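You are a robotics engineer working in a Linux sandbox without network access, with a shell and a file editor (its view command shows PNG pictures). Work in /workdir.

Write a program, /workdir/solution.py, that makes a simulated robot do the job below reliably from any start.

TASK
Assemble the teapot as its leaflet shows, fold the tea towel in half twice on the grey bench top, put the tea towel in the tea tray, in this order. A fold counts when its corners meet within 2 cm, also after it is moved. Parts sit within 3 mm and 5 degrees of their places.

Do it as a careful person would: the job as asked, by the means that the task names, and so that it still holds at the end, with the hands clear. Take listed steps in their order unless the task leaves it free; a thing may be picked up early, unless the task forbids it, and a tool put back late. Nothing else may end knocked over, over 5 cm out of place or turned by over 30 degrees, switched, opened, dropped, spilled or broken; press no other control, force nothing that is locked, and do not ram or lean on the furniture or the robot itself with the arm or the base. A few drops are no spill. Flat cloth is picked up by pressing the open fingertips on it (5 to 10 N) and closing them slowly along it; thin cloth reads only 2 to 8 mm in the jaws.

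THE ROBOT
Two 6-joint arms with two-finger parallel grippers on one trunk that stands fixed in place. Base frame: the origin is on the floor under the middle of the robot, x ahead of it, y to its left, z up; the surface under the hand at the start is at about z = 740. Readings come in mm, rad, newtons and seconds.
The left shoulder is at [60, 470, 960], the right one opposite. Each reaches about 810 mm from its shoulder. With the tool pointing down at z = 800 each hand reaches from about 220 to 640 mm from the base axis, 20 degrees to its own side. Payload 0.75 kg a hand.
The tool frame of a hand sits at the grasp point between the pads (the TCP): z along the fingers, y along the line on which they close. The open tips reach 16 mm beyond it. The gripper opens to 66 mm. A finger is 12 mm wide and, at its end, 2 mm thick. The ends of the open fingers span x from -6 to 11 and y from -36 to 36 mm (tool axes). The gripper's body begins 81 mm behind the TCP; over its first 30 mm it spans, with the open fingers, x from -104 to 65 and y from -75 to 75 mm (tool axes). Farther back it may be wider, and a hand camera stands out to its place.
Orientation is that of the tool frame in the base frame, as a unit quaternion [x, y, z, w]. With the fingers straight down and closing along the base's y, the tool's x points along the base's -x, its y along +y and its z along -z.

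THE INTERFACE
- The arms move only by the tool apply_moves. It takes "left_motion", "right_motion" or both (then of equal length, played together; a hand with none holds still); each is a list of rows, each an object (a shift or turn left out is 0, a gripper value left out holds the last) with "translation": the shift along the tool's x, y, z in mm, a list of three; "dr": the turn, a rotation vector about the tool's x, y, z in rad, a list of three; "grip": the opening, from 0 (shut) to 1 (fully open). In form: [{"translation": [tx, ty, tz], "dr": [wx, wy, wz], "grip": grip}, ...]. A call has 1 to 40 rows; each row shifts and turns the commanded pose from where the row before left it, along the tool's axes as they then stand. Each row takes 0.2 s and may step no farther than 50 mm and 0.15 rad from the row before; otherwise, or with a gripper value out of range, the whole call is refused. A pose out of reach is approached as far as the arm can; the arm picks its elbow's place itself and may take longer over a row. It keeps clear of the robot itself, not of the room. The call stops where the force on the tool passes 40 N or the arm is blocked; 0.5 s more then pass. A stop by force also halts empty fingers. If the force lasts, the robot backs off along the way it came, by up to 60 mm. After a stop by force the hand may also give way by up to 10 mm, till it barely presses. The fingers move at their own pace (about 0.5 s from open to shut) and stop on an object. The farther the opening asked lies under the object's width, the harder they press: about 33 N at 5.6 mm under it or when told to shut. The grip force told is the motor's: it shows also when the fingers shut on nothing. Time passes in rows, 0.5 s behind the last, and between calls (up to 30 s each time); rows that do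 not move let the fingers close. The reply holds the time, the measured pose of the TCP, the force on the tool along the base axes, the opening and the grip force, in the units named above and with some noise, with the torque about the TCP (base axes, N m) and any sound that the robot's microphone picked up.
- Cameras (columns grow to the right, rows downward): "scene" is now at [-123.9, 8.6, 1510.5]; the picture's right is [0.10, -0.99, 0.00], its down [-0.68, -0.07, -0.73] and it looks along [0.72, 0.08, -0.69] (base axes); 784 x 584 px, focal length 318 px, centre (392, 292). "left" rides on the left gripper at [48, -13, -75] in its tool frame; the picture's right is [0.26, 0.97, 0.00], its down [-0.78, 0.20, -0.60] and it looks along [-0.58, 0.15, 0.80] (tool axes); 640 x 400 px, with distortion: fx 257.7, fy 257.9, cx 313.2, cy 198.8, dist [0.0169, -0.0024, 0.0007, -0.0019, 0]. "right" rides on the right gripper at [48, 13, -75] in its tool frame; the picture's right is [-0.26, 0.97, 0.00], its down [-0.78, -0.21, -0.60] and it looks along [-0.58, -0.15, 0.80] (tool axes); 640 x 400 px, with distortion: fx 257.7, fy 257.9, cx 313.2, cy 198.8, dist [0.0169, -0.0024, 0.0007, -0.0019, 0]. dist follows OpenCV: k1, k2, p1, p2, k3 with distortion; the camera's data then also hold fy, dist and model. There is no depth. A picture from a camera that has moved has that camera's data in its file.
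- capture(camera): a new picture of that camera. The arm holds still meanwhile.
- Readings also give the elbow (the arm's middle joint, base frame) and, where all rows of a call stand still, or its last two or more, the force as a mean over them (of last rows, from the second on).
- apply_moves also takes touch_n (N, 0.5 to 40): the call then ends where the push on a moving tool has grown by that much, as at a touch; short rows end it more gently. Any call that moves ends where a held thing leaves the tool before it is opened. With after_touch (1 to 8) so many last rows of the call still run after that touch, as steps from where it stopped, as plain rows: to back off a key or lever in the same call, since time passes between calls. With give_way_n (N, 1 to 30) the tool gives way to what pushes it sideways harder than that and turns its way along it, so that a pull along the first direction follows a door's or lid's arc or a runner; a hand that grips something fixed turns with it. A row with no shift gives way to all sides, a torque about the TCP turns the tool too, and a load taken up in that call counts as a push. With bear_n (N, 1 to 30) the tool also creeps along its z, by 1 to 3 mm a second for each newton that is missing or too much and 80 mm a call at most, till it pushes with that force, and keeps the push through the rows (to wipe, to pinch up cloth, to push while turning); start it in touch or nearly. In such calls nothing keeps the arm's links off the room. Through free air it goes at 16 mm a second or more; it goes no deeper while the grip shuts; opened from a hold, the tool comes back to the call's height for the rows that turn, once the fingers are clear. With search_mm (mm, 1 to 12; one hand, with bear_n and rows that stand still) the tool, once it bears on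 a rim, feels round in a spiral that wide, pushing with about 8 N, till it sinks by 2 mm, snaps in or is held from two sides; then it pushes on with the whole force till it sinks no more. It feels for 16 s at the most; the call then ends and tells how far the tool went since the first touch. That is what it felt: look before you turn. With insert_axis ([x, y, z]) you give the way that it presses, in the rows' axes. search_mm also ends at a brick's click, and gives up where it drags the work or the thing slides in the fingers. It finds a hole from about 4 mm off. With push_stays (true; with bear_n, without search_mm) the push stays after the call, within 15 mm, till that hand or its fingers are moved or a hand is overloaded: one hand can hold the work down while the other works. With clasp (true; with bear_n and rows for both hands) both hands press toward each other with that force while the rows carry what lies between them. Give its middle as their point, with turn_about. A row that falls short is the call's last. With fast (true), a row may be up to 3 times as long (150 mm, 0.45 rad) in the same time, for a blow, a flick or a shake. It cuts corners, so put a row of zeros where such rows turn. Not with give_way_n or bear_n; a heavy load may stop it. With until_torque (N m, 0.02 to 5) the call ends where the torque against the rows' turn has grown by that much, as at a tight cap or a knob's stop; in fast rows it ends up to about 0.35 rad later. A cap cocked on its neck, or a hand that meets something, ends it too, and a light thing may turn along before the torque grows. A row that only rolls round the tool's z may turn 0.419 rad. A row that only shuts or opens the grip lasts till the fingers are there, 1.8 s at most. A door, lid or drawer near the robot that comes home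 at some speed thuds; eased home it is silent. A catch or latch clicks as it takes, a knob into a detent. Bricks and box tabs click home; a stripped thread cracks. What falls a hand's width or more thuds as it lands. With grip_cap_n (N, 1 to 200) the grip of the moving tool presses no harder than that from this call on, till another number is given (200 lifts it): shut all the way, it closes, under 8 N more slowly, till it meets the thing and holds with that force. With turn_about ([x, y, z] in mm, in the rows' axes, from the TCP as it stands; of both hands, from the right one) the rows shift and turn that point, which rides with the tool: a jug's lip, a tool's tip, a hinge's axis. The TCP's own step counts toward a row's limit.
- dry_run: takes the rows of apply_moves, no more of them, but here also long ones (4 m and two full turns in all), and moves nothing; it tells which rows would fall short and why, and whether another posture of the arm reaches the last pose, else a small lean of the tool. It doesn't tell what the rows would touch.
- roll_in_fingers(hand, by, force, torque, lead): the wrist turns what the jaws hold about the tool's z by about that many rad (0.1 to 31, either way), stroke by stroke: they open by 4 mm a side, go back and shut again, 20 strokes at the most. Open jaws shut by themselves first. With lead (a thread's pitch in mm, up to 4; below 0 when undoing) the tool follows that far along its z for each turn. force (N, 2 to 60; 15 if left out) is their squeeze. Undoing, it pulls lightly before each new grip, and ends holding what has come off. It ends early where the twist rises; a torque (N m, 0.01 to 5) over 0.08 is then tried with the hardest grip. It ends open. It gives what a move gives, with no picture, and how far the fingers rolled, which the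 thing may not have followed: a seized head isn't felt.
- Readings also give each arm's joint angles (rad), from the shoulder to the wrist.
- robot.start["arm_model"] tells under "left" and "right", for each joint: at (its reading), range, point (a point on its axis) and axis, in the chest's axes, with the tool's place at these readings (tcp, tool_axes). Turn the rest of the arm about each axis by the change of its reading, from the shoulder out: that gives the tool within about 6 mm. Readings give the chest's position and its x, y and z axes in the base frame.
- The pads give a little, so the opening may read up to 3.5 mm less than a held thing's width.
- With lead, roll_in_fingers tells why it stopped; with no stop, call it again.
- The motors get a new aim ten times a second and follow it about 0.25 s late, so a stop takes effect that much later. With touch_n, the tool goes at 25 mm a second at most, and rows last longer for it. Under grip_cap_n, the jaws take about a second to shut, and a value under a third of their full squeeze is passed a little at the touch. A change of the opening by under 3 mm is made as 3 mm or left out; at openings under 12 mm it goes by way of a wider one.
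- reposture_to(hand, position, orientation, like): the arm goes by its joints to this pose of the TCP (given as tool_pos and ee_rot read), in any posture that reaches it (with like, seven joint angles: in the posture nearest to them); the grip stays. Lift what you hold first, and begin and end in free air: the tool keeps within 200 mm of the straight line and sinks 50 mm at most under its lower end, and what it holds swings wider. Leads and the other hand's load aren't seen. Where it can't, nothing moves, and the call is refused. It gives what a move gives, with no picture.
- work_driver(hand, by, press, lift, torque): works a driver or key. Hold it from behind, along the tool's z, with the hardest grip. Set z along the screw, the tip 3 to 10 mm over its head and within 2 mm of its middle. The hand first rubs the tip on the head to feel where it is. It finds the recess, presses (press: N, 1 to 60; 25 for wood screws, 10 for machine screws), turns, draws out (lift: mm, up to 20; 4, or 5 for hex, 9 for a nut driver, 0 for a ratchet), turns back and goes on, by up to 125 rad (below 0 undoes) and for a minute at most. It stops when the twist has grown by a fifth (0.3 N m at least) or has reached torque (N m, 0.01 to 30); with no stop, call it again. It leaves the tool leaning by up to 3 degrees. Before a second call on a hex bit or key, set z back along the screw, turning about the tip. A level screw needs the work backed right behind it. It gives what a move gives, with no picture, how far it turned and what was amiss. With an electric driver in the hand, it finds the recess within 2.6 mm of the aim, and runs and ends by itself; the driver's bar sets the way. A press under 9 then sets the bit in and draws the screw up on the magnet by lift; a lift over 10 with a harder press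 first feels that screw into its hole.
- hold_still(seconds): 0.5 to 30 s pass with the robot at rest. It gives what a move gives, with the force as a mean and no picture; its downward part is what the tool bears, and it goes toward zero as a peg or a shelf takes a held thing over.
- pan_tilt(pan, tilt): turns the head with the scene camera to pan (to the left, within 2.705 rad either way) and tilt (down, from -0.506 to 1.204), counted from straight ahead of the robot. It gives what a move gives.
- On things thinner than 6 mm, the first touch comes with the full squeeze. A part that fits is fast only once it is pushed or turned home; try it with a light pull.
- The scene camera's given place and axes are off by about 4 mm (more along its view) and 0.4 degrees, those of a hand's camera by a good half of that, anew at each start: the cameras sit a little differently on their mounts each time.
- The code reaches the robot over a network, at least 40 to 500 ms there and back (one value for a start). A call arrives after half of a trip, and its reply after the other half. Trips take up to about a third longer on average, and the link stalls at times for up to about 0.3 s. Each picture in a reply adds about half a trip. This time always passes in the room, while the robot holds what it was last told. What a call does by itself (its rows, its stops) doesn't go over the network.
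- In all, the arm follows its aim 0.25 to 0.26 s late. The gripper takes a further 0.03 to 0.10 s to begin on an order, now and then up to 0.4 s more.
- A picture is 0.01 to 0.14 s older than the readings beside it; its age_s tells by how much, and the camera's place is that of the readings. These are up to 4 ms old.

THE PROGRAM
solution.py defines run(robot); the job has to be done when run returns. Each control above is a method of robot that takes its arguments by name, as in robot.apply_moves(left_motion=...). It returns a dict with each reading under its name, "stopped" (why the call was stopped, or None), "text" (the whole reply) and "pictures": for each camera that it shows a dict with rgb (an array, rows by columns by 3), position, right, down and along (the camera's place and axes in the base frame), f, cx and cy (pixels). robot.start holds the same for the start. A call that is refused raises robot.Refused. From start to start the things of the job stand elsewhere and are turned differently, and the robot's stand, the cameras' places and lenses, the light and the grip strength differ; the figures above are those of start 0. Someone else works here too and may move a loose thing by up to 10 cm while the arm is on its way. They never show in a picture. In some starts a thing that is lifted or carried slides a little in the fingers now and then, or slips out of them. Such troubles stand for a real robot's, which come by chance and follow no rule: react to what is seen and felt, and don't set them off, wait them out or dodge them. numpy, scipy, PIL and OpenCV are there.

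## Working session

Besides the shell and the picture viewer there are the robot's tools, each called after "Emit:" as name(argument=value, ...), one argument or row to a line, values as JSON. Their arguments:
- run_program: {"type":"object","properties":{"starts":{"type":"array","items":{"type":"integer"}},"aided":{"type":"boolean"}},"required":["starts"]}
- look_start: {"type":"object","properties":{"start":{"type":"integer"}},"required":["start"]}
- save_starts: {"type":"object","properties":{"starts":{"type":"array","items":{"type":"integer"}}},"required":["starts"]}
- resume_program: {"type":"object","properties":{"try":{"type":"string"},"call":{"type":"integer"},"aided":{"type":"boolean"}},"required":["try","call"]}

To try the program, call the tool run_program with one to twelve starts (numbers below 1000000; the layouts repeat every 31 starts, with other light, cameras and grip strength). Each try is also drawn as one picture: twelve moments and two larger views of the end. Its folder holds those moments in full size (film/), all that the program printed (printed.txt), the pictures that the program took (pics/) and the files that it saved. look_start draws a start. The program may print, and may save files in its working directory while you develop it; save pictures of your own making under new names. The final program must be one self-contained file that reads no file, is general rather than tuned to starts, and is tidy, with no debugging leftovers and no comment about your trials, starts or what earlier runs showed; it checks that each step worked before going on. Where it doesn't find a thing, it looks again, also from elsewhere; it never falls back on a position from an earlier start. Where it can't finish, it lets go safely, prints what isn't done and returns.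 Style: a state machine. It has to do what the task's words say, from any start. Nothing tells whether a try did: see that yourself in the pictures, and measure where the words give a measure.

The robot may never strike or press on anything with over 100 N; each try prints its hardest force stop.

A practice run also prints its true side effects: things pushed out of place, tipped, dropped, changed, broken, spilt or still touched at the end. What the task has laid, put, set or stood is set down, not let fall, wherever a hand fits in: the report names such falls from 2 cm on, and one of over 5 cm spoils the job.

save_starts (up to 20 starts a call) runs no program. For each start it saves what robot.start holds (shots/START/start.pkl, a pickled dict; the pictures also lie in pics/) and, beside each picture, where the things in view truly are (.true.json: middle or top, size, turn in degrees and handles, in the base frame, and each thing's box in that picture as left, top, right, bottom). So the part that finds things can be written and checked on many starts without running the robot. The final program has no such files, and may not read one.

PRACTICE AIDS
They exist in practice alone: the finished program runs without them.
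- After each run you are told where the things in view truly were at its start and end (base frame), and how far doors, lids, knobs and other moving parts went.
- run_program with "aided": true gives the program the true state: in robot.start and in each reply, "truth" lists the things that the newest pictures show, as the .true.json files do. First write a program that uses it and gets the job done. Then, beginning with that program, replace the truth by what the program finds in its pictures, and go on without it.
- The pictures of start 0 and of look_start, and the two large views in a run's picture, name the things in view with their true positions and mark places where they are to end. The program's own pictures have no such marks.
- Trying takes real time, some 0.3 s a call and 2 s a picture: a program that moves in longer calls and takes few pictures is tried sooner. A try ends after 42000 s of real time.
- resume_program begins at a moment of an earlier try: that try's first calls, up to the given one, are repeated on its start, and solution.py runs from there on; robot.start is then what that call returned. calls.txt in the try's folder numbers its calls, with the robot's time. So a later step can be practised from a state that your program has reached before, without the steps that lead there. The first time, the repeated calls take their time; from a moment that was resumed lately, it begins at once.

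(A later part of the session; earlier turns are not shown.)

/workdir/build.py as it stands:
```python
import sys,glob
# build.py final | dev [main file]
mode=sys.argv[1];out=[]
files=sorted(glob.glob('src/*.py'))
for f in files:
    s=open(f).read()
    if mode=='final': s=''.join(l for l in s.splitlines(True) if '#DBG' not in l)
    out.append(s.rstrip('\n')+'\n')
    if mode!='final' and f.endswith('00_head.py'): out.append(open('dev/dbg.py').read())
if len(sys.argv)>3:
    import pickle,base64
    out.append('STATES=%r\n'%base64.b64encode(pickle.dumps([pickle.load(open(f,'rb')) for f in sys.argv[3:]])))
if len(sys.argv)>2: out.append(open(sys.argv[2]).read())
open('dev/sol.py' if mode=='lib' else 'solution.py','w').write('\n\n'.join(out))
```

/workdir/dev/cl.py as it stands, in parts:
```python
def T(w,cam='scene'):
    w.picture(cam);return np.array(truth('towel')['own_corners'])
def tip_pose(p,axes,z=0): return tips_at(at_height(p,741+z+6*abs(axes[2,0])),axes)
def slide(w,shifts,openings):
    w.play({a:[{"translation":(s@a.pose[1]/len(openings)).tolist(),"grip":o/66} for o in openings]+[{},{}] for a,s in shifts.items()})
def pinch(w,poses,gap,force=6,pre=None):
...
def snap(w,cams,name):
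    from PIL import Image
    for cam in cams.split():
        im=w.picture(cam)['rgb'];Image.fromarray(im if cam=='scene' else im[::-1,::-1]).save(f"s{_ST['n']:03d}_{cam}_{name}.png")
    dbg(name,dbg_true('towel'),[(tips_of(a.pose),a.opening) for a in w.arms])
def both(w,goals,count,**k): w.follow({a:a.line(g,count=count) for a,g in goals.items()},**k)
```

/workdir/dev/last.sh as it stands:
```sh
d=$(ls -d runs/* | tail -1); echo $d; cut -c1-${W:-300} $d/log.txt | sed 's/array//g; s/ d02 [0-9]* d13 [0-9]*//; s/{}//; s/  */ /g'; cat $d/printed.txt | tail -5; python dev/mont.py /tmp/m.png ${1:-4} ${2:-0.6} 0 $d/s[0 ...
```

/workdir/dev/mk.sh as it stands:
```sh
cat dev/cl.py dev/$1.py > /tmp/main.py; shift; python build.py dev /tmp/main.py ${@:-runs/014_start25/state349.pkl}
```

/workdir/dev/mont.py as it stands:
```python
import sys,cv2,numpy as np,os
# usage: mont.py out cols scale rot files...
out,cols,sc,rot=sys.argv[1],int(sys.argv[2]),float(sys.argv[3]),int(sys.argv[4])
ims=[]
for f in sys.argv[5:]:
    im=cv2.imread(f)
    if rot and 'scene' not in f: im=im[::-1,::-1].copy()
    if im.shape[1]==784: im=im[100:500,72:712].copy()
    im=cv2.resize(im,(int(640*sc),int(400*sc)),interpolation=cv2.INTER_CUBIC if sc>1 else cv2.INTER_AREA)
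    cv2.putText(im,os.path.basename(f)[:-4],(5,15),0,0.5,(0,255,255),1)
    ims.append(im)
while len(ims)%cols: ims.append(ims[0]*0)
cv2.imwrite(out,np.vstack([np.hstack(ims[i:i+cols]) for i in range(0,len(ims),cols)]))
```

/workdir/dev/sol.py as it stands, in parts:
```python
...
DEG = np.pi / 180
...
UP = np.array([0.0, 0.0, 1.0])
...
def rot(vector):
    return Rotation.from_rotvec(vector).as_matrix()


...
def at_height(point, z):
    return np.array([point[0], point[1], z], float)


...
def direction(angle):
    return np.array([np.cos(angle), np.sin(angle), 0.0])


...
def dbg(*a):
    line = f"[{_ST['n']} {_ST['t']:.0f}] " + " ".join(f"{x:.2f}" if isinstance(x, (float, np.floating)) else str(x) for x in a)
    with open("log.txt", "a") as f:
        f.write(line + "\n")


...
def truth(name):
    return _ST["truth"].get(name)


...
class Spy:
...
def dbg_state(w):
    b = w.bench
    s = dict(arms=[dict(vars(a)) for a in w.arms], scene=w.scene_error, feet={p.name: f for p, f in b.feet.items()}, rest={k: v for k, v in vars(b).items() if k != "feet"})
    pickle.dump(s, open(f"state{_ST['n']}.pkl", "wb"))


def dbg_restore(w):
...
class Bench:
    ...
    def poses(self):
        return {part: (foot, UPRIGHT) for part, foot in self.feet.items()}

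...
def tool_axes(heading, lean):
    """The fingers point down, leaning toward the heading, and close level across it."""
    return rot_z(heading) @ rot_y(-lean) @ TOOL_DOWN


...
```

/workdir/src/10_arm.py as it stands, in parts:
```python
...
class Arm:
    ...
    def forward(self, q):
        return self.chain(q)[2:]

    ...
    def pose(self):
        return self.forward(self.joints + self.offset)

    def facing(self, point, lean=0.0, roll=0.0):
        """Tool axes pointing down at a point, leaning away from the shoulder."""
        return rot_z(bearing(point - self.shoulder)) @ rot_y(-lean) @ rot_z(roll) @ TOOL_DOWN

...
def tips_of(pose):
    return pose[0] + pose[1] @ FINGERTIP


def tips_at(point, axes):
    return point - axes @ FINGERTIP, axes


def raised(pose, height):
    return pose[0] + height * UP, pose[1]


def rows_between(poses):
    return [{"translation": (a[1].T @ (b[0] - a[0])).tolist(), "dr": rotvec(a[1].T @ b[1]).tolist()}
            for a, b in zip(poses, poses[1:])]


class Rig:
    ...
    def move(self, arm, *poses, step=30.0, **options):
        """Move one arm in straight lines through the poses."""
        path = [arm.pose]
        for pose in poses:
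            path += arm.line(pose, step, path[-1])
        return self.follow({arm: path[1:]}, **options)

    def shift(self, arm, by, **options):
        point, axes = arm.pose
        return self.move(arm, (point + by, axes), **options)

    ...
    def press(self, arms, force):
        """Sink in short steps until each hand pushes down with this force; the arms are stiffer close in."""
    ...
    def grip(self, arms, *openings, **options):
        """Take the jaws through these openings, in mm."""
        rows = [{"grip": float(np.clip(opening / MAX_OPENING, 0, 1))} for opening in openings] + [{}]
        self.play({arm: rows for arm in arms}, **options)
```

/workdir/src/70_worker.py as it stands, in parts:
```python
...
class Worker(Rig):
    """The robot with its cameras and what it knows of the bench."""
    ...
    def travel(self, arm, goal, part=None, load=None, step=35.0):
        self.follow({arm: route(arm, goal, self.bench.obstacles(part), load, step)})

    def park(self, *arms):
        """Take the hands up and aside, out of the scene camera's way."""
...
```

View /tmp/m.png

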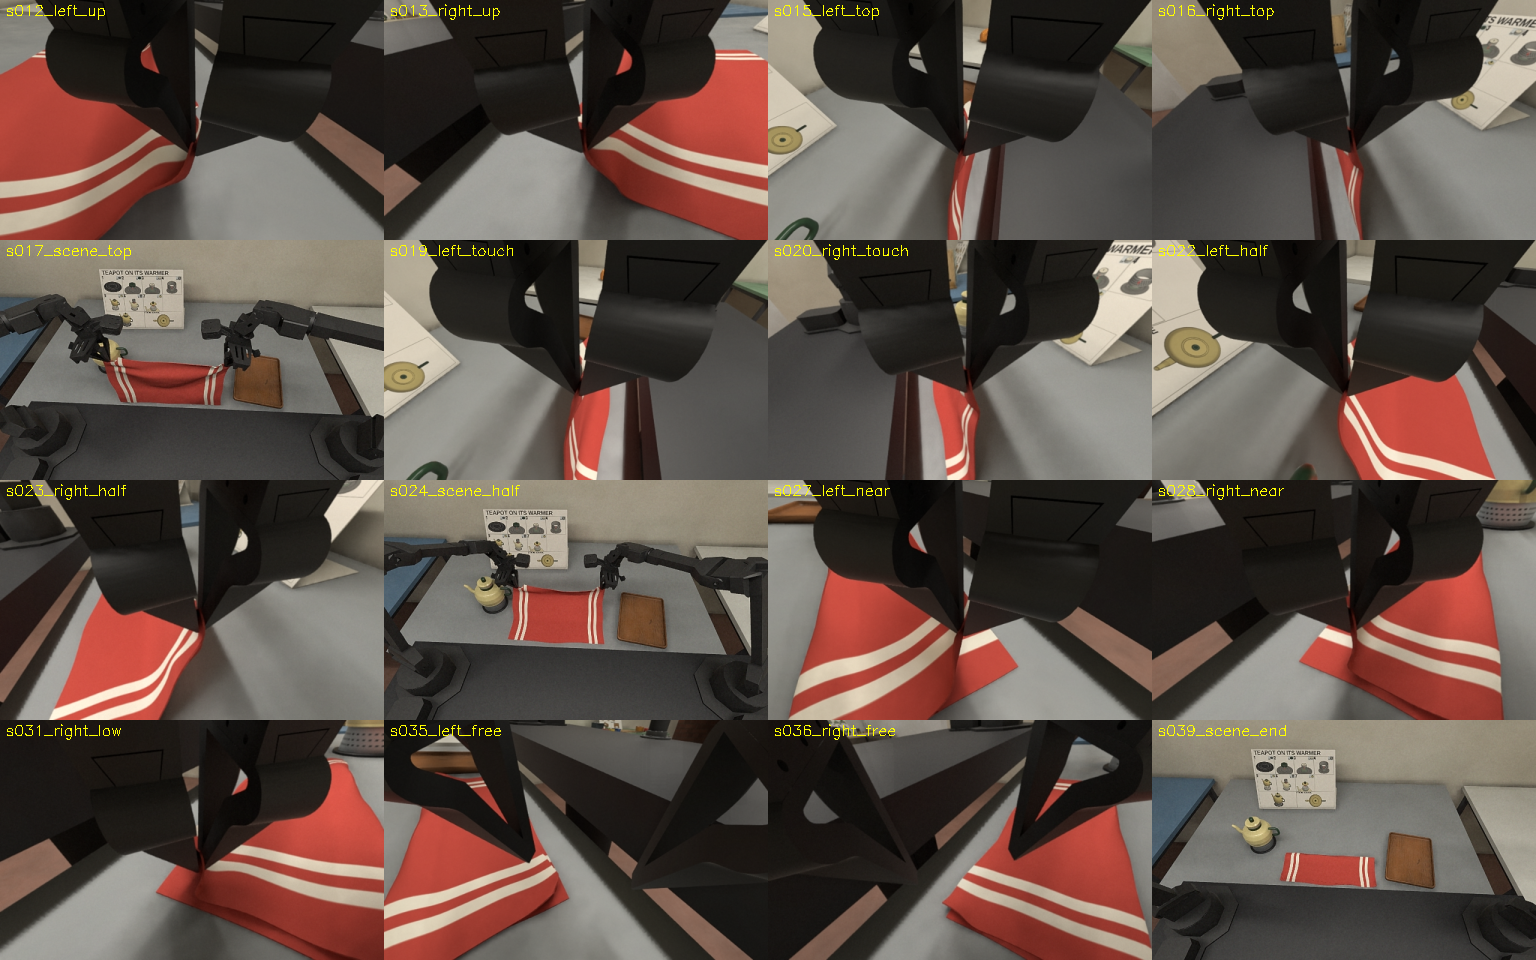

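```bash
cd /workdir && cat > dev/c5.py <<'E'
def run(robot):
    w=Worker(Spy(robot));dbg_restore(w);L,R=w.arms;c=T(w);a=L;gap=44
    ax=tool_axes(0,12*DEG);x=c[2][0]+68
    pinch(w,{a:tip_pose([x-4,c[2][1]-gap/2+4],ax,2)},gap)
    snap(w,'left','shut');p=tips_of(a.pose)
    w.move(a,tip_pose(p,ax,50),step=8);snap(w,'left','up')
    w.move(R,(np.array([330,-120,860.]),tool_axes(90*DEG,25*DEG)));snap(w,'right','up')
    w.move(a,tip_pose(p+[0,-70,0],ax,175),step=10);snap(w,'left right scene','top');c=T(w)
    w.move(a,tip_pose([c[1][0]+66,c[1][1]+55],ax,50),step=10);snap(w,'left right','near');c=T(w)
    w.move(a,tip_pose([c[1][0]+66,c[1][1]+25],ax,14),step=6);snap(w,'left right','low')
    slide(w,{a:np.array([0,-25,8.])},[10,16,20,20,20]);snap(w,'left right','wipe')
    w.shift(a,60*UP);w.grip([a],66)
    snap(w,'left right','free');w.park(*w.arms);snap(w,'scene','end');dbg_state(w)
E
sh dev/mk.sh c5
```

```text
(no output)
```

Emit:
resume_program(
  try="019_start25",
  call=387,
  aided=true,
)

```text
start 25: the program ran to its end; ended at 778 s after 36 calls; force stops 0; side effects: none; picture: runs/020_start25/film.png
truly, at the start (base frame, mm): teapot warmer base middle [428.0, 413.0, 746.0], turned -87.0 degrees; candle dish middle [589.0, -254.0, 746.0], turned -119.0 degrees; tealight middle [590.0, -155.0, 748.0], turned 68.0 degrees; warmer ring middle [579.0, 463.0, 762.0], turned 78.0 degrees; enamel teapot middle [278.0, 435.0, 786.0], turned -85.0 degrees; tea strainer middle [454.0, 564.0, 773.0], turned -144.0 degrees; teapot lid middle [713.0, -420.0, 756.0], turned 56.0 degrees; tea towel middle [439.0, 104.0, 741.0], its own corners [[289.0, -99.0, 741.0], [570.0, -104.0, 741.0], [582.0, 299.0, 741.0], [301.0, 303.0, 743.0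]], 100% lying open; grey bench top top [550.0, 100.0, 740.0], turned -90.0 degrees; tray top [373.0, -267.0, 746.0], turned -100.0 degrees; teapot leaflet middle [766.0, 300.0, 873.0], turned -88.0 degrees
truly, at the end (base frame, mm): enamel teapot middle [428.0, 414.0, 831.0], turned -90.0 degrees; tea strainer middle [428.0, 414.0, 855.0], turned 149.0 degrees; teapot lid middle [429.0, 414.0, 897.0], turned 152.0 degrees; tea towel middle [291.0, 20.0, 747.0], its own corners [[226.0, -84.0, 752.0], [232.0, -89.0, 741.0], [261.0, 106.0, 764.0], [260.0, -50.0, 747.0]], 30% lying open; grey bench top top [550.0, 100.0, 740.0], turned -90.0 degrees; tray top [373.0, -267.0, 746.0], turned -100.0 degrees; tea tray middle [373.0, -267.0, 749.0], turned -100.0 degrees
```

```bash
cd /workdir; sed -i 's/s\/ d02 \[0-9\]\* d13 \[0-9\]\*\/\/; //' dev/last.sh; W=230 sh dev/last.sh
```

```text
runs/020_start25
[8 736] pressed [(([-0.8, -0.8, -2. ]), ([-1.4, 0.6, 6.7]))]
[9 741] shut [(2.4, ([ 0.7, -2.2, -1.7]), ([-0.5, 1.5, 6.2]))]
[10 741] shut TRUE [[227, -90, 752], [233, -95, 741], [247, 303, 741], [262, 292, 751]] top 760.0 open 0.53 d01 13 d23 21 d03 384 d12 398 d02 394 d13 388 [(([306.7, 268.8, 742.6]), 2.4), (([ 226.2, -655.1, 1041.7]), 6
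[12 744] up TRUE [[227, -87, 752], [233, -92, 741], [241, 307, 741], [269, 285, 780]] top 805.0 open 0.52 d01 13 d23 53 d03 375 d12 399 d02 394 d13 381 [(([306.4, 269.3, 790.2]), 2.1), (([ 226.2, -655.1, 1041.7]), 65.
[14 750] up TRUE [[227, -87, 752], [233, -92, 741], [241, 307, 741], [269, 285, 780]] top 805.0 open 0.52 d01 13 d23 53 d03 375 d12 399 d02 394 d13 381 [(([306.4, 269.4, 790.2]), 2.1), (([ 331.7, -125. , 843.2]), 65.
[18 754] top TRUE [[226, -83, 752], [232, -89, 741], [319, 231, 741], [272, 218, 911]] top 933.0 open 0.39 d01 14 d23 177 d03 344 d12 332 d02 328 d13 353 [(([306.5, 197.3, 919.3]), 2.1), (([ 331.7, -125. , 843.2]), 6
[22 762] near TRUE [[226, -83, 752], [232, -89, 741], [268, 131, 758], [258, -11, 793]] top 808.0 open 0.3 d01 14 d23 147 d03 89 d12 224 d02 218 d13 97 [(([295.3, -37. , 793.8]), 2.1), (([ 331.7, -124.9, 843.2]), 65.
[26 765] low TRUE [[226, -83, 752], [232, -89, 741], [262, 105, 764], [269, -39, 765]] top 781.0 open 0.3 d01 14 d23 144 d03 63 d12 198 d02 192 d13 67 [(([307.8, -63.3, 766.9]), 2.1), (([ 341.6, -137.5, 836.7]), 65.5
[27 768] TEXT ['left hand out of reach, approached as far as the arm can: row 5 (row 5: the arm would meet the other arm; short by 6.0 mm and 0.0 rad)']
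[29 768] wipe TRUE [[226, -83, 752], [232, -89, 741], [261, 105, 764], [263, -48, 747]] top 777.0 open 0.3 d01 14 d23 154 d03 51 d12 197 d02 192 d13 52 [(([317.8, -72.7, 767.4]), 19.9), (([ 354. , -149.5, 835.9]), 65
[30 769] TEXT ['left hand out of reach, approached as far as the arm can: row 2 (row 2: the arm would meet the other arm; short by 6.0 mm and 0.0 rad)']
[33 770] free TRUE [[226, -84, 752], [232, -89, 741], [261, 106, 764], [260, -50, 747]] top 777.0 open 0.3 d01 13 d23 157 d03 48 d12 198 d02 194 d13 48 [(([313.9, -64.9, 771.1]), 66.1), (([ 350.7, -146.3, 836.3]), 65
[34 772] TEXT ['left hand out of reach, approached as far as the arm can: row 2 (row 2: the arm would meet the other arm; short by 40.0 mm and 0.0 rad)']
[36 778] end TRUE [[226, -84, 752], [232, -89, 741], [261, 106, 764], [260, -50, 747]] top 777.0 open 0.3 d01 13 d23 157 d03 48 d12 198 d02 194 d13 48 [(([297.7, -91.3, 811.4]), 66.1), (([ 205. , -636.1, 1040.4]), 65.
```

View /tmp/m.png

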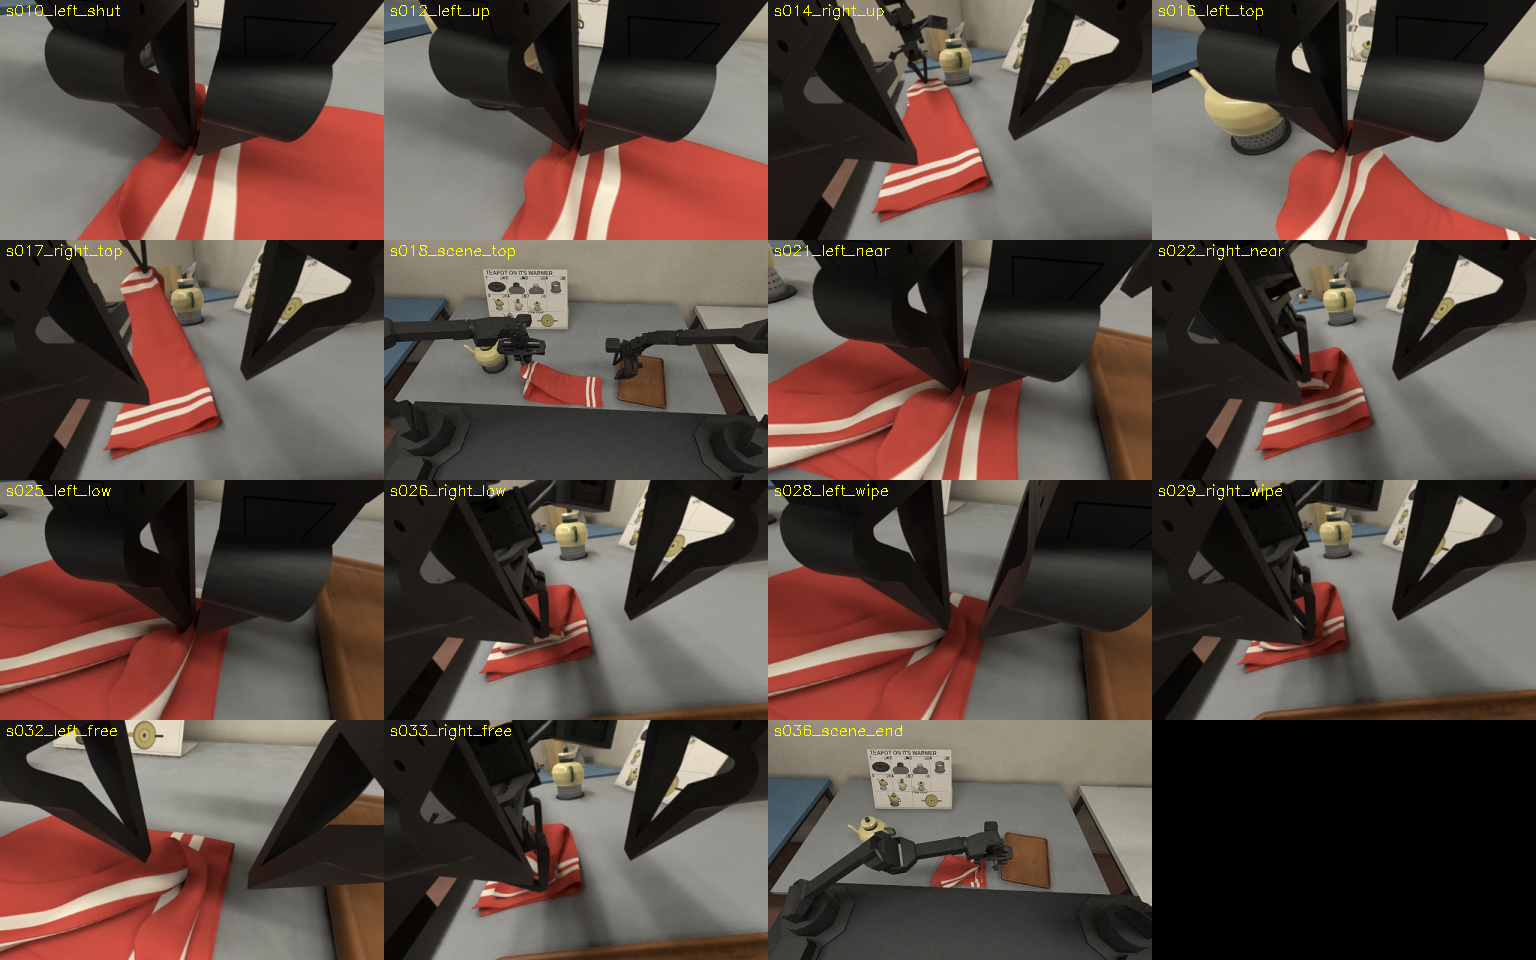

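```bash
cd /workdir && cat > dev/c6.py <<'E'
def dry(w,poses):
    rows={a.side+"_motion":rows_between([a.forward(a.joints),(p[0]+[0,a.sign*150,100],a.facing(p[0])),(p[0]+[0,a.sign*150,0],p[1]),p]) for a,p in poses.items()}
    t=w.robot.dry_run(**rows)['text'];return 'arm' if 'other arm' in t else 'ok' if 'short' not in t or 'no row' in t.lower() else t[:150]
def run(robot):
    w=Worker(Spy(robot));dbg_restore(w);L,R=w.arms
    for h in (0,20,45,90,135):
        for l in (0,20,35):
            dbg('side by side',h,l,[(d,dry(w,{a:tip_pose([300,a.sign*d/2],tool_axes(-a.sign*h*DEG,l*DEG),10) for a in w.arms})) for d in (100,125,160)])
    for hl,hr in ((-90,90),(-45,45),(-135,45),(-180+25,0),(-90,45),(-135,0),(-90,135),(-45,135)):
        for l in (20,35):
            dbg('left far',hl,hr,l,[(d,dry(w,{L:tip_pose([275+d,0],tool_axes(hl*DEG,l*DEG),10),R:tip_pose([275,0],tool_axes(hr*DEG,l*DEG),10)})) for d in (105,160)])
    c=T(w);a=R;gap=44
    ax=tool_axes(0,0*DEG);x=c[1][0]+62
    pinch(w,{a:tip_pose([x,c[0][1]+gap/2+6],ax,1)},gap)
    snap(w,'right','shut');p=tips_of(a.pose)
    w.move(a,tip_pose(p,ax,50),step=8);snap(w,'right','up')
    w.move(L,(np.array([330,260,1000.]),tool_axes(-100*DEG,35*DEG)))
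    w.move(a,tip_pose(p,ax,200),tip_pose([290,-80],tool_axes(45*DEG,15*DEG),300),step=15);snap(w,'left','mid')
    ax=tool_axes(90*DEG,20*DEG)
    w.move(a,tip_pose([250,-40],ax,375),step=15);snap(w,'left scene','top')
    w.move(a,tip_pose([310,-40],ax,315),step=15);snap(w,'left scene','touch')
    w.move(a,tip_pose([460,-40],ax,170),step=15);snap(w,'left scene','half');c=T(w)
    ax=tool_axes(90*DEG,0)
    w.move(a,tip_pose([c[3][0]+70,c[3][1]-62],ax,50),step=10);snap(w,'left right','near');c=T(w)
    w.move(a,tip_pose([c[3][0]+30,c[3][1]-62],ax,9),step=6);snap(w,'left right','low')
    w.grip([a],12,20,28,36,44,50)
    w.shift(a,60*UP);w.grip([a],66)
    snap(w,'left right','free');w.park(*w.arms);snap(w,'scene','end');dbg_state(w)
E
sh dev/mk.sh c6
```

```text
(no output)
```

Emit:
resume_program(
  try="019_start25",
  call=387,
  aided=true,
)

```text
start 25: the program ran to its end; ended at 805 s after 116 calls; force stops 0; side effects: none; picture: runs/021_start25/film.png
truly, at the start (base frame, mm): teapot warmer base middle [428.0, 413.0, 746.0], turned -87.0 degrees; candle dish middle [589.0, -254.0, 746.0], turned -119.0 degrees; tealight middle [590.0, -155.0, 748.0], turned 68.0 degrees; warmer ring middle [579.0, 463.0, 762.0], turned 78.0 degrees; enamel teapot middle [278.0, 435.0, 786.0], turned -85.0 degrees; tea strainer middle [454.0, 564.0, 773.0], turned -144.0 degrees; teapot lid middle [713.0, -420.0, 756.0], turned 56.0 degrees; tea towel middle [439.0, 104.0, 741.0], its own corners [[289.0, -99.0, 741.0], [570.0, -104.0, 741.0], [582.0, 299.0, 741.0], [301.0, 303.0, 743.0]], 100% lying open; grey bench top top [550.0, 100.0, 740.0], turned -90.0 degrees; tray top [373.0, -267.0, 746.0], turned -100.0 degrees; teapot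 leaflet middle [766.0, 300.0, 873.0], turned -88.0 degrees
truly, at the end (base frame, mm): teapot warmer base middle [428.0, 413.0, 746.0], turned -87.0 degrees; warmer ring middle [427.0, 413.0, 768.0], turned 71.0 degrees; enamel teapot middle [428.0, 414.0, 831.0], turned -90.0 degrees; tea strainer middle [428.0, 414.0, 855.0], turned 149.0 degrees; teapot lid middle [429.0, 414.0, 897.0], turned 152.0 degrees; tea towel middle [354.0, -32.0, 756.0], its own corners [[330.0, -168.0, 768.0], [469.0, -82.0, 741.0], [251.0, -16.0, 741.0], [303.0, -37.0, 741.0]], 27% lying open; grey bench top top [550.0, 100.0, 740.0], turned -90.0 degrees; tray top [373.0, -267.0, 746.0], turned -100.0 degrees
```

```bash
cd /workdir; W=260 sh dev/last.sh
```

```text
runs/021_start25
[3 724] side by side 0 0 [(100, 'ok'), (125, 'ok'), (160, 'ok')]
[6 724] side by side 0 20 [(100, 'ok'), (125, 'ok'), (160, 'ok')]
[9 724] side by side 0 35 [(100, 'ok'), (125, 'ok'), (160, 'ok')]
[12 724] side by side 20 0 [(100, 'ok'), (125, 'ok'), (160, 'ok')]
[15 724] side by side 20 20 [(100, 'ok'), (125, 'ok'), (160, 'ok')]
[18 724] side by side 20 35 [(100, 'ok'), (125, 'ok'), (160, 'ok')]
[21 724] side by side 45 0 [(100, 'ok'), (125, 'ok'), (160, 'ok')]
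[24 724] side by side 45 20 [(100, 'ok'), (125, 'ok'), (160, 'ok')]
[27 724] side by side 45 35 [(100, 'ok'), (125, 'ok'), (160, "left hand would fall short: row 2, 3 (row 2: the arm can't take that pose from this posture; short by 28.0 mm and 0.175 rad; another posture of the ar")]
[30 724] side by side 90 0 [(100, 'arm'), (125, 'ok'), (160, 'ok')]
[33 724] side by side 90 20 [(100, 'ok'), (125, 'ok'), (160, 'ok')]
[36 724] side by side 90 35 [(100, 'ok'), (125, 'ok'), (160, 'ok')]
[39 724] side by side 135 0 [(100, 'ok'), (125, 'ok'), (160, 'ok')]
[42 724] side by side 135 20 [(100, 'ok'), (125, 'ok'), (160, 'ok')]
[45 724] side by side 135 35 [(100, 'ok'), (125, 'ok'), (160, 'ok')]
[47 724] left far -90 90 20 [(105, 'ok'), (160, 'ok')]
[49 724] left far -90 90 35 [(105, 'ok'), (160, 'ok')]
[51 724] left far -45 45 20 [(105, 'arm'), (160, 'ok')]
[53 724] left far -45 45 35 [(105, "right hand would fall short: row 2, 3 (row 2: the arm can't take that pose from this posture; short by 24.0 mm and 0.175 rad; no clear posture reaches"), (160, "left hand would fall short: row 2 (row 2: the arm can't take th
[55 724] left far -135 45 20 [(105, 'ok'), (160, 'ok')]
[57 724] left far -135 45 35 [(105, "right hand would fall short: row 2, 3 (row 2: the arm can't take that pose from this posture; short by 25.0 mm and 0.175 rad; no clear posture reaches"), (160, "right hand would fall short: row 2, 3 (row 2: the arm can't ta
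[59 724] left far -155 0 20 [(105, 'ok'), (160, 'left hand would fall short: row 3 (row 3: joint 2 at its end (1 is at the shoulder); short by 27.0 mm and 0.0 rad; no clear posture reaches the last p')]
[61 724] left far -155 0 35 [(105, "right hand would fall short: row 2, 3 (row 2: the arm would meet the robot's body; short by 18.0 mm and 0.227 rad; no clear posture reaches the last p"), (160, 'left hand would fall short: row 3 (row 3: joint 2 at its end (1
[63 724] left far -90 45 20 [(105, 'ok'), (160, 'ok')]
[65 724] left far -90 45 35 [(105, "right hand would fall short: row 2, 3 (row 2: the arm can't take that pose from this posture; short by 23.0 mm and 0.175 rad; no clear posture reaches"), (160, "right hand would fall short: row 2, 3 (row 2: the arm can't tak
[67 724] left far -135 0 20 [(105, 'ok'), (160, 'ok')]
[69 724] left far -135 0 35 [(105, "right hand would fall short: row 2, 3 (row 2: the arm would meet the robot's body; short by 16.0 mm and 0.209 rad; no clear posture reaches the last p"), (160, "right hand would fall short: row 2, 3 (row 2: the arm would mee
[71 724] left far -90 135 20 [(105, 'ok'), (160, 'ok')]
[73 724] left far -90 135 35 [(105, 'ok'), (160, 'ok')]
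[75 724] left far -45 135 20 [(105, 'ok'), (160, 'ok')]
[77 724] left far -45 135 35 [(105, 'ok'), (160, "left hand would fall short: row 2 (row 2: the arm can't take that pose from this posture; short by 6.0 mm and 0.035 rad; another posture of the arm re")]
[84 742] pressed [(([ 0.2, -1.6, -0. ]), ([-1.7, -4.6, 8.3]))]
[85 747] shut [(2.4, ([-0.1, 1.1, -0.5]), ([-2.3, -2.7, 6. ]))]
[86 747] shut TRUE [[255, -107, 773], [241, -115, 741], [255, 264, 741], [258, 242, 743]] top 773.0 open 0.48 d01 36 d23 22 d03 350 d12 379 d02 372 d13 357 [(([ 224.4, 656.8, 1042.5]), 65.8), (([295.9, -78.9, 741.5]), 2.4)]
[88 750] up TRUE [[238, -95, 813], [229, -126, 741], [255, 264, 741], [258, 242, 743]] top 813.0 open 0.5 d01 79 d23 22 d03 345 d12 391 d02 367 d13 369 [(([ 224.4, 656.8, 1042.5]), 65.8), (([295. , -82.6, 785.8]), 2.4)]
[91 762] mid TRUE [[255, -137, 1051], [363, -118, 925], [256, 51, 741], [262, 26, 743]] top 1063.0 open 0.2 d01 167 d23 26 d03 349 d12 272 d02 363 d13 253 [(([329.5, 258.9, 986.1]), 65.8), (([ 287.9, -81.2, 1042.5]), 2.4)]
[94 765] top TRUE [[267, -105, 1120], [310, 2, 998], [251, -22, 741], [270, -48, 782]] top 1138.0 open 0.11 d01 168 d23 52 d03 343 d12 265 d02 388 d13 225 [(([329.5, 258.9, 986.1]), 65.8), (([ 249.9, -42.4, 1118.2]), 2.1)]
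[97 768] touch TRUE [[326, -104, 1061], [366, -2, 939], [256, -23, 741], [309, -35, 741]] top 1081.0 open 0.14 d01 164 d23 54 d03 328 d12 227 d02 337 d13 209 [(([329.5, 258.9, 986.1]), 65.8), (([ 311. , -39.7, 1060.7]), 2.1)]
[100 773] half TRUE [[475, -104, 909], [511, -11, 786], [256, -23, 741], [308, -35, 741]] top 928.0 open 0.23 d01 158 d23 53 d03 247 d12 259 d02 288 d13 209 [(([329.5, 258.9, 986.1]), 65.8), (([460.3, -39.4, 908.4]), 2.1)]
[104 778] near TRUE [[405, -138, 813], [487, -44, 741], [255, -22, 741], [308, -35, 741]] top 817.0 open 0.27 d01 144 d23 55 d03 159 d12 233 d02 203 d13 179 [(([329.5, 258.8, 986.2]), 65.8), (([379.4, -94.8, 786.8]), 2.1)]
[108 782] low TRUE [[352, -150, 770], [463, -83, 741], [251, -16, 741], [303, -37, 741]] top 795.0 open 0.27 d01 133 d23 56 d03 127 d12 222 d02 170 d13 166 [(([329.5, 258.8, 986.2]), 65.8), (([337.7, -97.1, 743.8]), 2.1)]
[113 792] free TRUE [[330, -168, 768], [469, -82, 741], [251, -16, 741], [303, -37, 741]] top 795.0 open 0.27 d01 166 d23 56 d03 136 d12 228 d02 173 d13 172 [(([329.5, 258.8, 986.2]), 65.8), (([ 334.3, -100.2, 792.6]), 66.1)]
[116 805] end TRUE [[330, -168, 768], [469, -82, 741], [251, -16, 741], [303, -37, 741]] top 795.0 open 0.27 d01 166 d23 56 d03 136 d12 228 d02 173 d13 172 [(([ 231.9, 658.1, 1041.6]), 65.8), (([ 223.8, -657.5, 1043.9]), 66.1)]
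```

View /tmp/m.png

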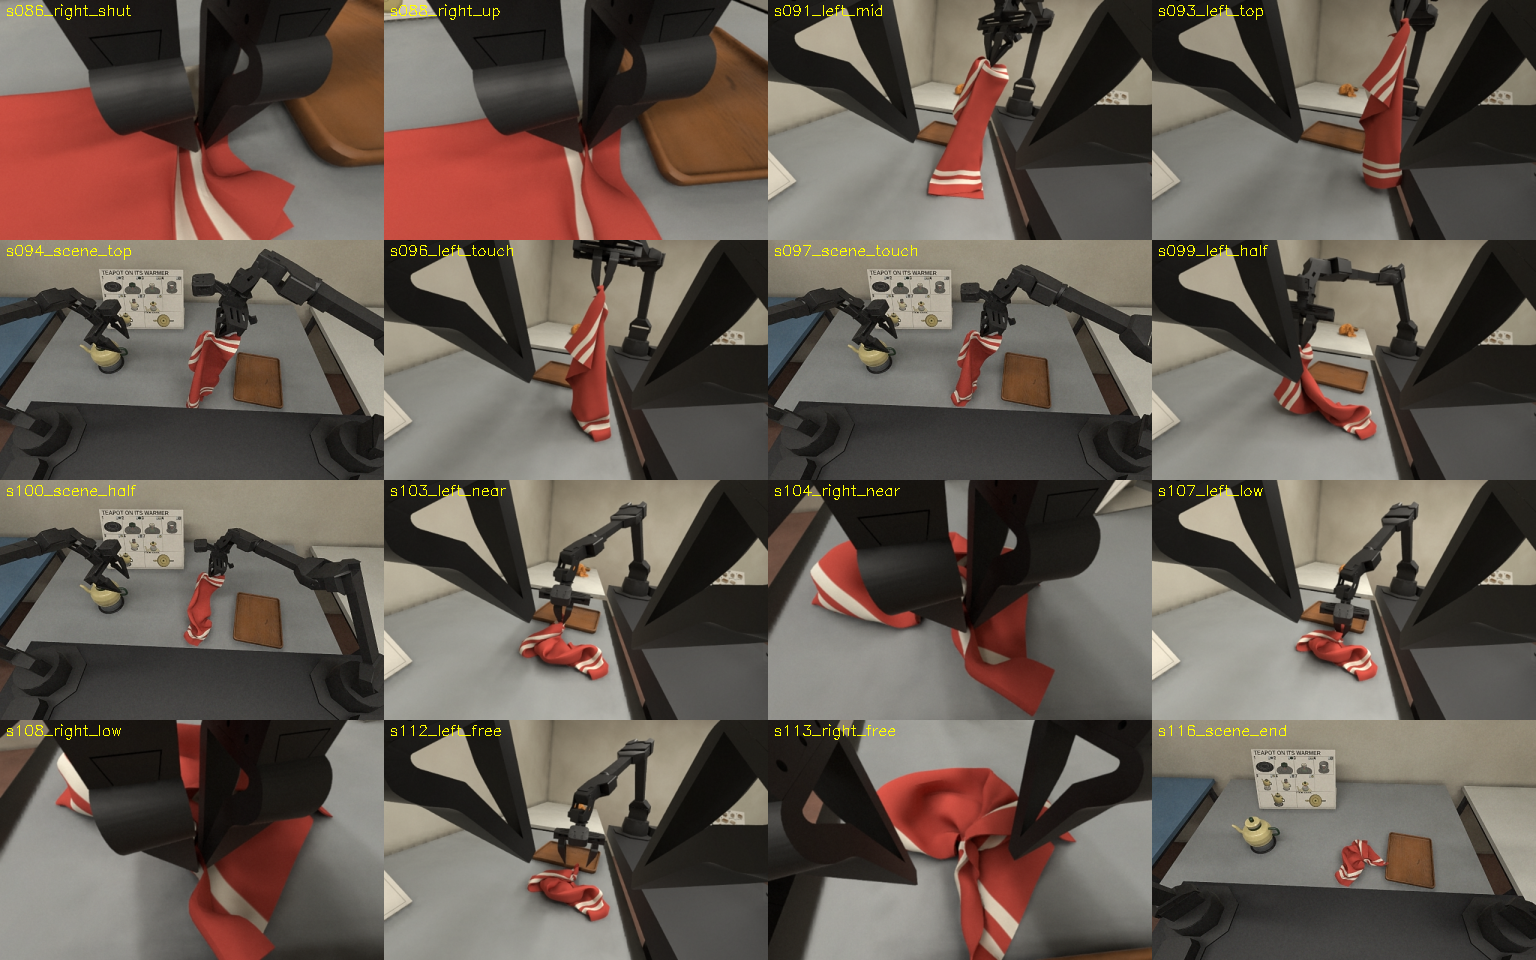

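```bash
cd /workdir && cat >> dev/cl.py <<'E'
def tilted(p,ax,inw,gap,t):
    ax2=rot(-t*DEG*np.cross(UP,inw))@ax
    return tips_at(at_height(p,740.5+6*abs(ax[2,0])+gap/2*np.sin(abs(t)*DEG)),ax2)
def trial(robot,spec,force=6,pre=12):
    w=Worker(Spy(robot));dbg_restore(w);L,R=w.arms;c=T(w);low={R:1,L:2};up={R:0,L:3};poses={};inw={}
    for a,(h,gap,out,side,t) in zip(w.arms,spec):
        inw[a]=direction(-a.sign*(h-90 if h else 90)*DEG);ax=tool_axes(-a.sign*h*DEG,(15 if h else -10)*DEG)
        poses[a]=tilted(c[low[a]]+inw[a]*(gap/2-out)+side*direction(-a.sign*h*DEG),ax,inw[a],gap,t)
    pinch(w,poses,gap,force,pre={a:inw[a]*pre for a in w.arms});snap(w,'left right','shut')
    both(w,{a:raised(a.pose,50) for a in w.arms},6);snap(w,'left right','up');d=np.array(truth('towel')['own_corners'])
    dbg('HELD',[(a.opening,(d[[up[a],low[a]]]-tips_of(a.pose))@a.pose[1]) for a in w.arms])
E
echo "def run(robot): trial(robot,[(135,60,6,3,4),(135,60,8,3,10)])" > dev/c7.py; sh dev/mk.sh c7; grep -h -i "open\b\|shut\|pinch" runs/00[3-7]*/log.txt runs/00[3-7]*/printed.txt 2>/dev/null | cut -c1-120 | head
```

```text
[3 6] start 66.00 66.00 TRUE [[286, -54, 742], [568, -56, 741], [577, 347, 741], [295, 349, 744]] top 744.0 open 1.0 d01
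[19 42] pinched 0.00 0.00 TRUE [[299, -42, 741], [566, -58, 741], [592, 344, 741], [312, 338, 743]] top 757.0 open 0.99 
[22 46] lifted 0.00 0.00 TRUE [[288, -44, 741], [567, -61, 741], [593, 341, 741], [312, 346, 743]] top 753.0 open 1.0 d0
[25 54] laid 0.00 0.00 TRUE [[288, -44, 741], [567, -61, 741], [593, 341, 741], [312, 346, 743]] top 753.0 open 1.0 d01 
[28 57] opened 40.00 40.00 TRUE [[288, -44, 741], [567, -61, 741], [593, 341, 741], [312, 346, 743]] top 753.0 open 1.0 
[31 60] clear 40.00 40.00 TRUE [[288, -44, 741], [567, -61, 741], [593, 341, 741], [312, 346, 743]] top 753.0 open 1.0 d
[34 72] fold1 40.00 40.00 TRUE [[288, -44, 741], [567, -61, 741], [593, 341, 741], [312, 346, 743]] top 753.0 open 1.0 d
[43 92] pinched 1.90 40.00 TRUE [[289, -31, 741], [567, -52, 741], [593, 317, 741], [316, 326, 743]] top 773.0 open 0.93
[46 96] lifting 1.90 40.00 TRUE [[286, 50, 741], [567, 37, 741], [590, 239, 741], [316, 246, 744]] top 868.0 open 0.55 d
[49 100] lifted 1.90 40.00 TRUE [[391, 168, 745], [502, 121, 756], [505, 132, 765], [400, 165, 760]] top 986.0 open 0.13
```

Emit:
resume_program(
  try="019_start25",
  call=387,
  aided=true,
)

```text
start 25: the program crashed; ended at 747 s after 8 calls; force stops 1, the hardest at 40 N; side effects: tt towel is still touched; picture: runs/022_start25/film.png
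truly, at the start (base frame, mm): teapot warmer base middle [428.0, 413.0, 746.0], turned -87.0 degrees; candle dish middle [589.0, -254.0, 746.0], turned -119.0 degrees; tealight middle [590.0, -155.0, 748.0], turned 68.0 degrees; warmer ring middle [579.0, 463.0, 762.0], turned 78.0 degrees; enamel teapot middle [278.0, 435.0, 786.0], turned -85.0 degrees; tea strainer middle [454.0, 564.0, 773.0], turned -144.0 degrees; teapot lid middle [713.0, -420.0, 756.0], turned 56.0 degrees; tea towel middle [439.0, 104.0, 741.0], its own corners [[289.0, -99.0, 741.0], [570.0, -104.0, 741.0], [582.0, 299.0, 741.0], [301.0, 303.0, 743.0]], 100% lying open; grey bench top top [550.0, 100.0, 740.0], turned -90.0 degrees; tray top [373.0, -267.0, 746.0], turned -100.0 degrees; teapot leaflet middle [766.0, 300.0, 873.0], turned -88.0 degrees
truly, at the end (base frame, mm): teapot warmer base middle [428.0, 413.0, 746.0], turned -87.0 degrees; warmer ring middle [427.0, 413.0, 768.0], turned 71.0 degrees; enamel teapot middle [428.0, 414.0, 831.0], turned -90.0 degrees; teapot lid middle [429.0, 414.0, 897.0], turned 152.0 degrees; tea towel middle [301.0, 90.0, 743.0], its own corners [[228.0, -108.0, 752.0], [234.0, -113.0, 741.0], [242.0, 289.0, 741.0], [250.0, 277.0, 743.0]], 53% lying open; grey bench top top [550.0, 100.0, 740.0], turned -90.0 degrees; tray top [373.0, -267.0, 746.0], turned -100.0 degrees; tea tray middle [373.0, -267.0, 749.0], turned -100.0 degrees
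Traceback (most recent call last):
  File "solution.py", line 1325, in run
    def run(robot): trial(robot,[(135,60,6,3,4),(135,60,8,3,10)])
                    ~~~~~^^^^^^^^^^^^^^^^^^^^^^^^^^^^^^^^^^^^^^^^
  File "solution.py", line 1322, in trial
    pinch(w,poses,gap,force,pre={a:inw[a]*pre for a in w.arms});snap(w,'left right','shut')
    ~~~~~^^^^^^^^^^^^^^^^^^^^^^^^^^^^^^^^^^^^^^^^^^^^^^^^^^^^^^
  File "solution.py", line 1304, in pinch
    if pre: slide(w,pre,[gap]*3)
            ~~~~~^^^^^^^^^^^^^^^
  File "solution.py", line 1298, in slide
    w.play({a:[{"translation":(s@a.pose[1]/len(openings)).tolist(),"grip":o/66} for o in openings]+[{},{}] for a,s in shifts.items()})
    ~~~~~~^^^^^^^^^^^^^^^^^^^^^^^^^^^^^^^^^^^^^^^^^^^^^^^^^^^^^^^^^^^^^^^^^^^^^^^^^^^^^^^^^^^^^^^^^^^^^^^^^^^^^^^^^^^^^^^^^^^^^^^^^^^^
  File "solution.py", line 299, in play
    raise StepFailed(stopped)
<run_path>.StepFailed: stopped in row 5 (right hand): the force on the tool passed its limit at 40 N (the readings are from after the stop); the commanded pose is now the measured one
```

```bash
cd /workdir && W=200 sh dev/last.sh; echo "def run(robot): trial(robot,[(135,66,-22,3,0),(135,66,-10,3,0)])" > dev/c7.py; sh dev/mk.sh c7
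```

```text
runs/022_start25
[7 745] pressed [(([-0.3, 0.8, -1.2]), ([-0.5, 3.2, 10.8])), (([-2.4, -0.9, -0.6]), ([ -3.4, -10.2, 12.8]))]
[8 747] TEXT ['stops so far: 1, the hardest at 40 N', 'stopped in row 5 (right hand): the force on the tool passed its limit at 40 N (the readings are from after the stop); the commanded pose is now t
    w.play({a:[{"translation":(s@a.pose[1]/len(openings)).tolist(),"grip":o/66} for o in openings]+[{},{}] for a,s in shifts.items()})
    ~~~~~~^^^^^^^^^^^^^^^^^^^^^^^^^^^^^^^^^^^^^^^^^^^^^^^^^^^^^^^^^^^^^^^^^^^^^^^^^^^^^^^^^^^^^^^^^^^^^^^^^^^^^^^^^^^^^^^^^^^^^^^^^^^^
  File "solution.py", line 299, in play
    raise StepFailed(stopped)
<run_path>.StepFailed: stopped in row 5 (right hand): the force on the tool passed its limit at 40 N (the readings are from after the stop); the commanded pose is now the measured one[ WARN:0@0.006] global loadsave.cpp:275 findDecoder imread_('runs/022_start25/s[0-9]*.png'): can't open/read file: check file path/integrity
Traceback (most recent call last):
  File "/workdir/dev/mont.py", line 8, in <module>
    if im.shape[1]==784: im=im[100:500,72:712].copy()
       ^^^^^^^^
AttributeError: 'NoneType' object has no attribute 'shape'
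```

Emit:
resume_program(
  try="019_start25",
  call=387,
  aided=true,
)

```text
start 25: the program ran to its end; ended at 761 s after 14 calls; force stops 0; side effects: tt towel is still touched; picture: runs/023_start25/film.png
truly, at the start (base frame, mm): teapot warmer base middle [428.0, 413.0, 746.0], turned -87.0 degrees; candle dish middle [589.0, -254.0, 746.0], turned -119.0 degrees; tealight middle [590.0, -155.0, 748.0], turned 68.0 degrees; warmer ring middle [579.0, 463.0, 762.0], turned 78.0 degrees; enamel teapot middle [278.0, 435.0, 786.0], turned -85.0 degrees; tea strainer middle [454.0, 564.0, 773.0], turned -144.0 degrees; teapot lid middle [713.0, -420.0, 756.0], turned 56.0 degrees; tea towel middle [439.0, 104.0, 741.0], its own corners [[289.0, -99.0, 741.0], [570.0, -104.0, 741.0], [582.0, 299.0, 741.0], [301.0, 303.0, 743.0]], 100% lying open; grey bench top top [550.0, 100.0, 740.0], turned -90.0 degrees; tray top [373.0, -267.0, 746.0], turned -100.0 degrees; teapot leaflet middle [766.0, 300.0, 873.0], turned -88.0 degrees
truly, at the end (base frame, mm): teapot warmer base middle [428.0, 413.0, 746.0], turned -87.0 degrees; warmer ring middle [427.0, 413.0, 768.0], turned 71.0 degrees; enamel teapot middle [428.0, 414.0, 831.0], turned -90.0 degrees; tea strainer middle [428.0, 414.0, 855.0], turned 149.0 degrees; tea towel middle [298.0, 78.0, 766.0], its own corners [[260.0, -73.0, 784.0], [269.0, -71.0, 776.0], [269.0, 268.0, 741.0], [285.0, 234.0, 782.0]], 43% lying open; grey bench top top [550.0, 100.0, 740.0], turned -90.0 degrees; tray top [373.0, -267.0, 746.0], turned -100.0 degrees; tea tray middle [373.0, -267.0, 749.0], turned -100.0 degrees
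```

```bash
cd /workdir; W=200 sh dev/last.sh; python dev/mont.py /tmp/m.png 4 0.6 0 runs/02[23]*/s[0-9]*.png
```

```text
runs/023_start25
[7 744] pressed [(([-0. , 0.7, 1.3]), ([-0.6, 3.6, 11.5])), (([-0.8, 2.5, 1.3]), ([-1.2, -2.9, 7.1]))]
[9 758] shut [(2.4, ([ 11.5, -11.9, 1.3]), ([-2.5, -1. , 9.9])), (4.2, ([ 9. , 17.5, 1.4]), ([-0.1, 2.7, 5. ]))]
[11 758] shut TRUE [[261, -73, 741], [269, -73, 740], [283, 251, 740], [286, 240, 741]] top 768.0 open 0.44 d01 8 d23 11 d03 314 d12 324 d02 325 d13 313 [(([290.3, 236.1, 743.4]), 2.4), (
[14 761] up TRUE [[260, -73, 784], [269, -71, 776], [269, 268, 741], [285, 234, 782]] top 817.0 open 0.43 d01 12 d23 56 d03 308 d12 341 d02 344 d13 305 [(([286.3, 235.2, 790.4]), 2.4), ((
[14 761] HELD [(2.4, ([[ 0.5, -0.1, 8.6],
 [ 22.8, -36. , 44.7]])), (4.2, ([[ 2.2, 12.5, 8.6],
 [ 9.2, 4.9, 15.1]]))]
```

View /tmp/m.png

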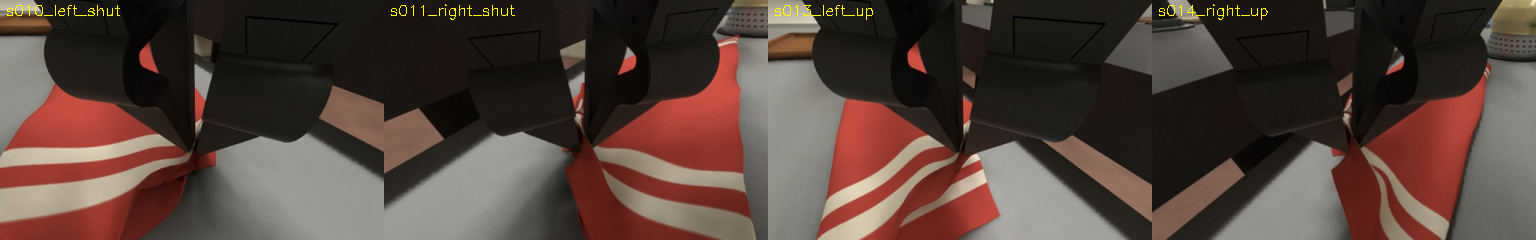

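```bash
cd /workdir && cat > dev/c8.py <<'E'
def shut(w,a,gap):
    try: w.grip([a],*np.linspace(gap,0,int(gap/3.3)+1)[1:],0)
    except StepFailed: w.grip([a],0,0)
def run(robot):
    w=Worker(Spy(robot));dbg_restore(w);N,F=w.arms;c=T(w);m=(c[1]+c[2])/2
    poses={N:tip_pose(m+[20,0,0],tool_axes(0,0),1),F:tip_pose(m+[132,3,0],tool_axes(90*DEG,30*DEG),1)}
    w.grip([N],66,grip_cap_n=200);w.grip([F],44,grip_cap_n=200)
    for a in poses: w.travel(a,raised(poses[a],30))
    snap(w,'left right','above')
    both(w,{a:raised(poses[a],12) for a in poses},3);both(w,{a:raised(poses[a],1) for a in poses},4);w.press(w.arms,6)
    dbg('pressed',[(tips_of(a.pose)-tips_of(poses[a]),a.force) for a in w.arms])
    shut(w,F,44);shut(w,N,66);snap(w,'left right','shut')
    p={a:a.pose for a in w.arms}
    go=lambda y,z,n:both(w,{a:(p[a][0]+[20+(0 if a is N else -14),y,z],p[a][1]) for a in w.arms},n)
    go(0,60,8);snap(w,'left right scene','up')
    go(20,190,12);snap(w,'left right scene','top')
    go(-30,145,6);snap(w,'left right','touch')
    go(-170,12,16);snap(w,'left right','down')
    w.grip(w.arms,12,22);both(w,{a:(a.pose[0]+[0,-25,50],a.pose[1]) for a in w.arms},6);w.grip(w.arms,66)
    snap(w,'left','free');w.park(F,N);snap(w,'scene','end');dbg_state(w)
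E
sh dev/mk.sh c8
```

```text
(no output)
```

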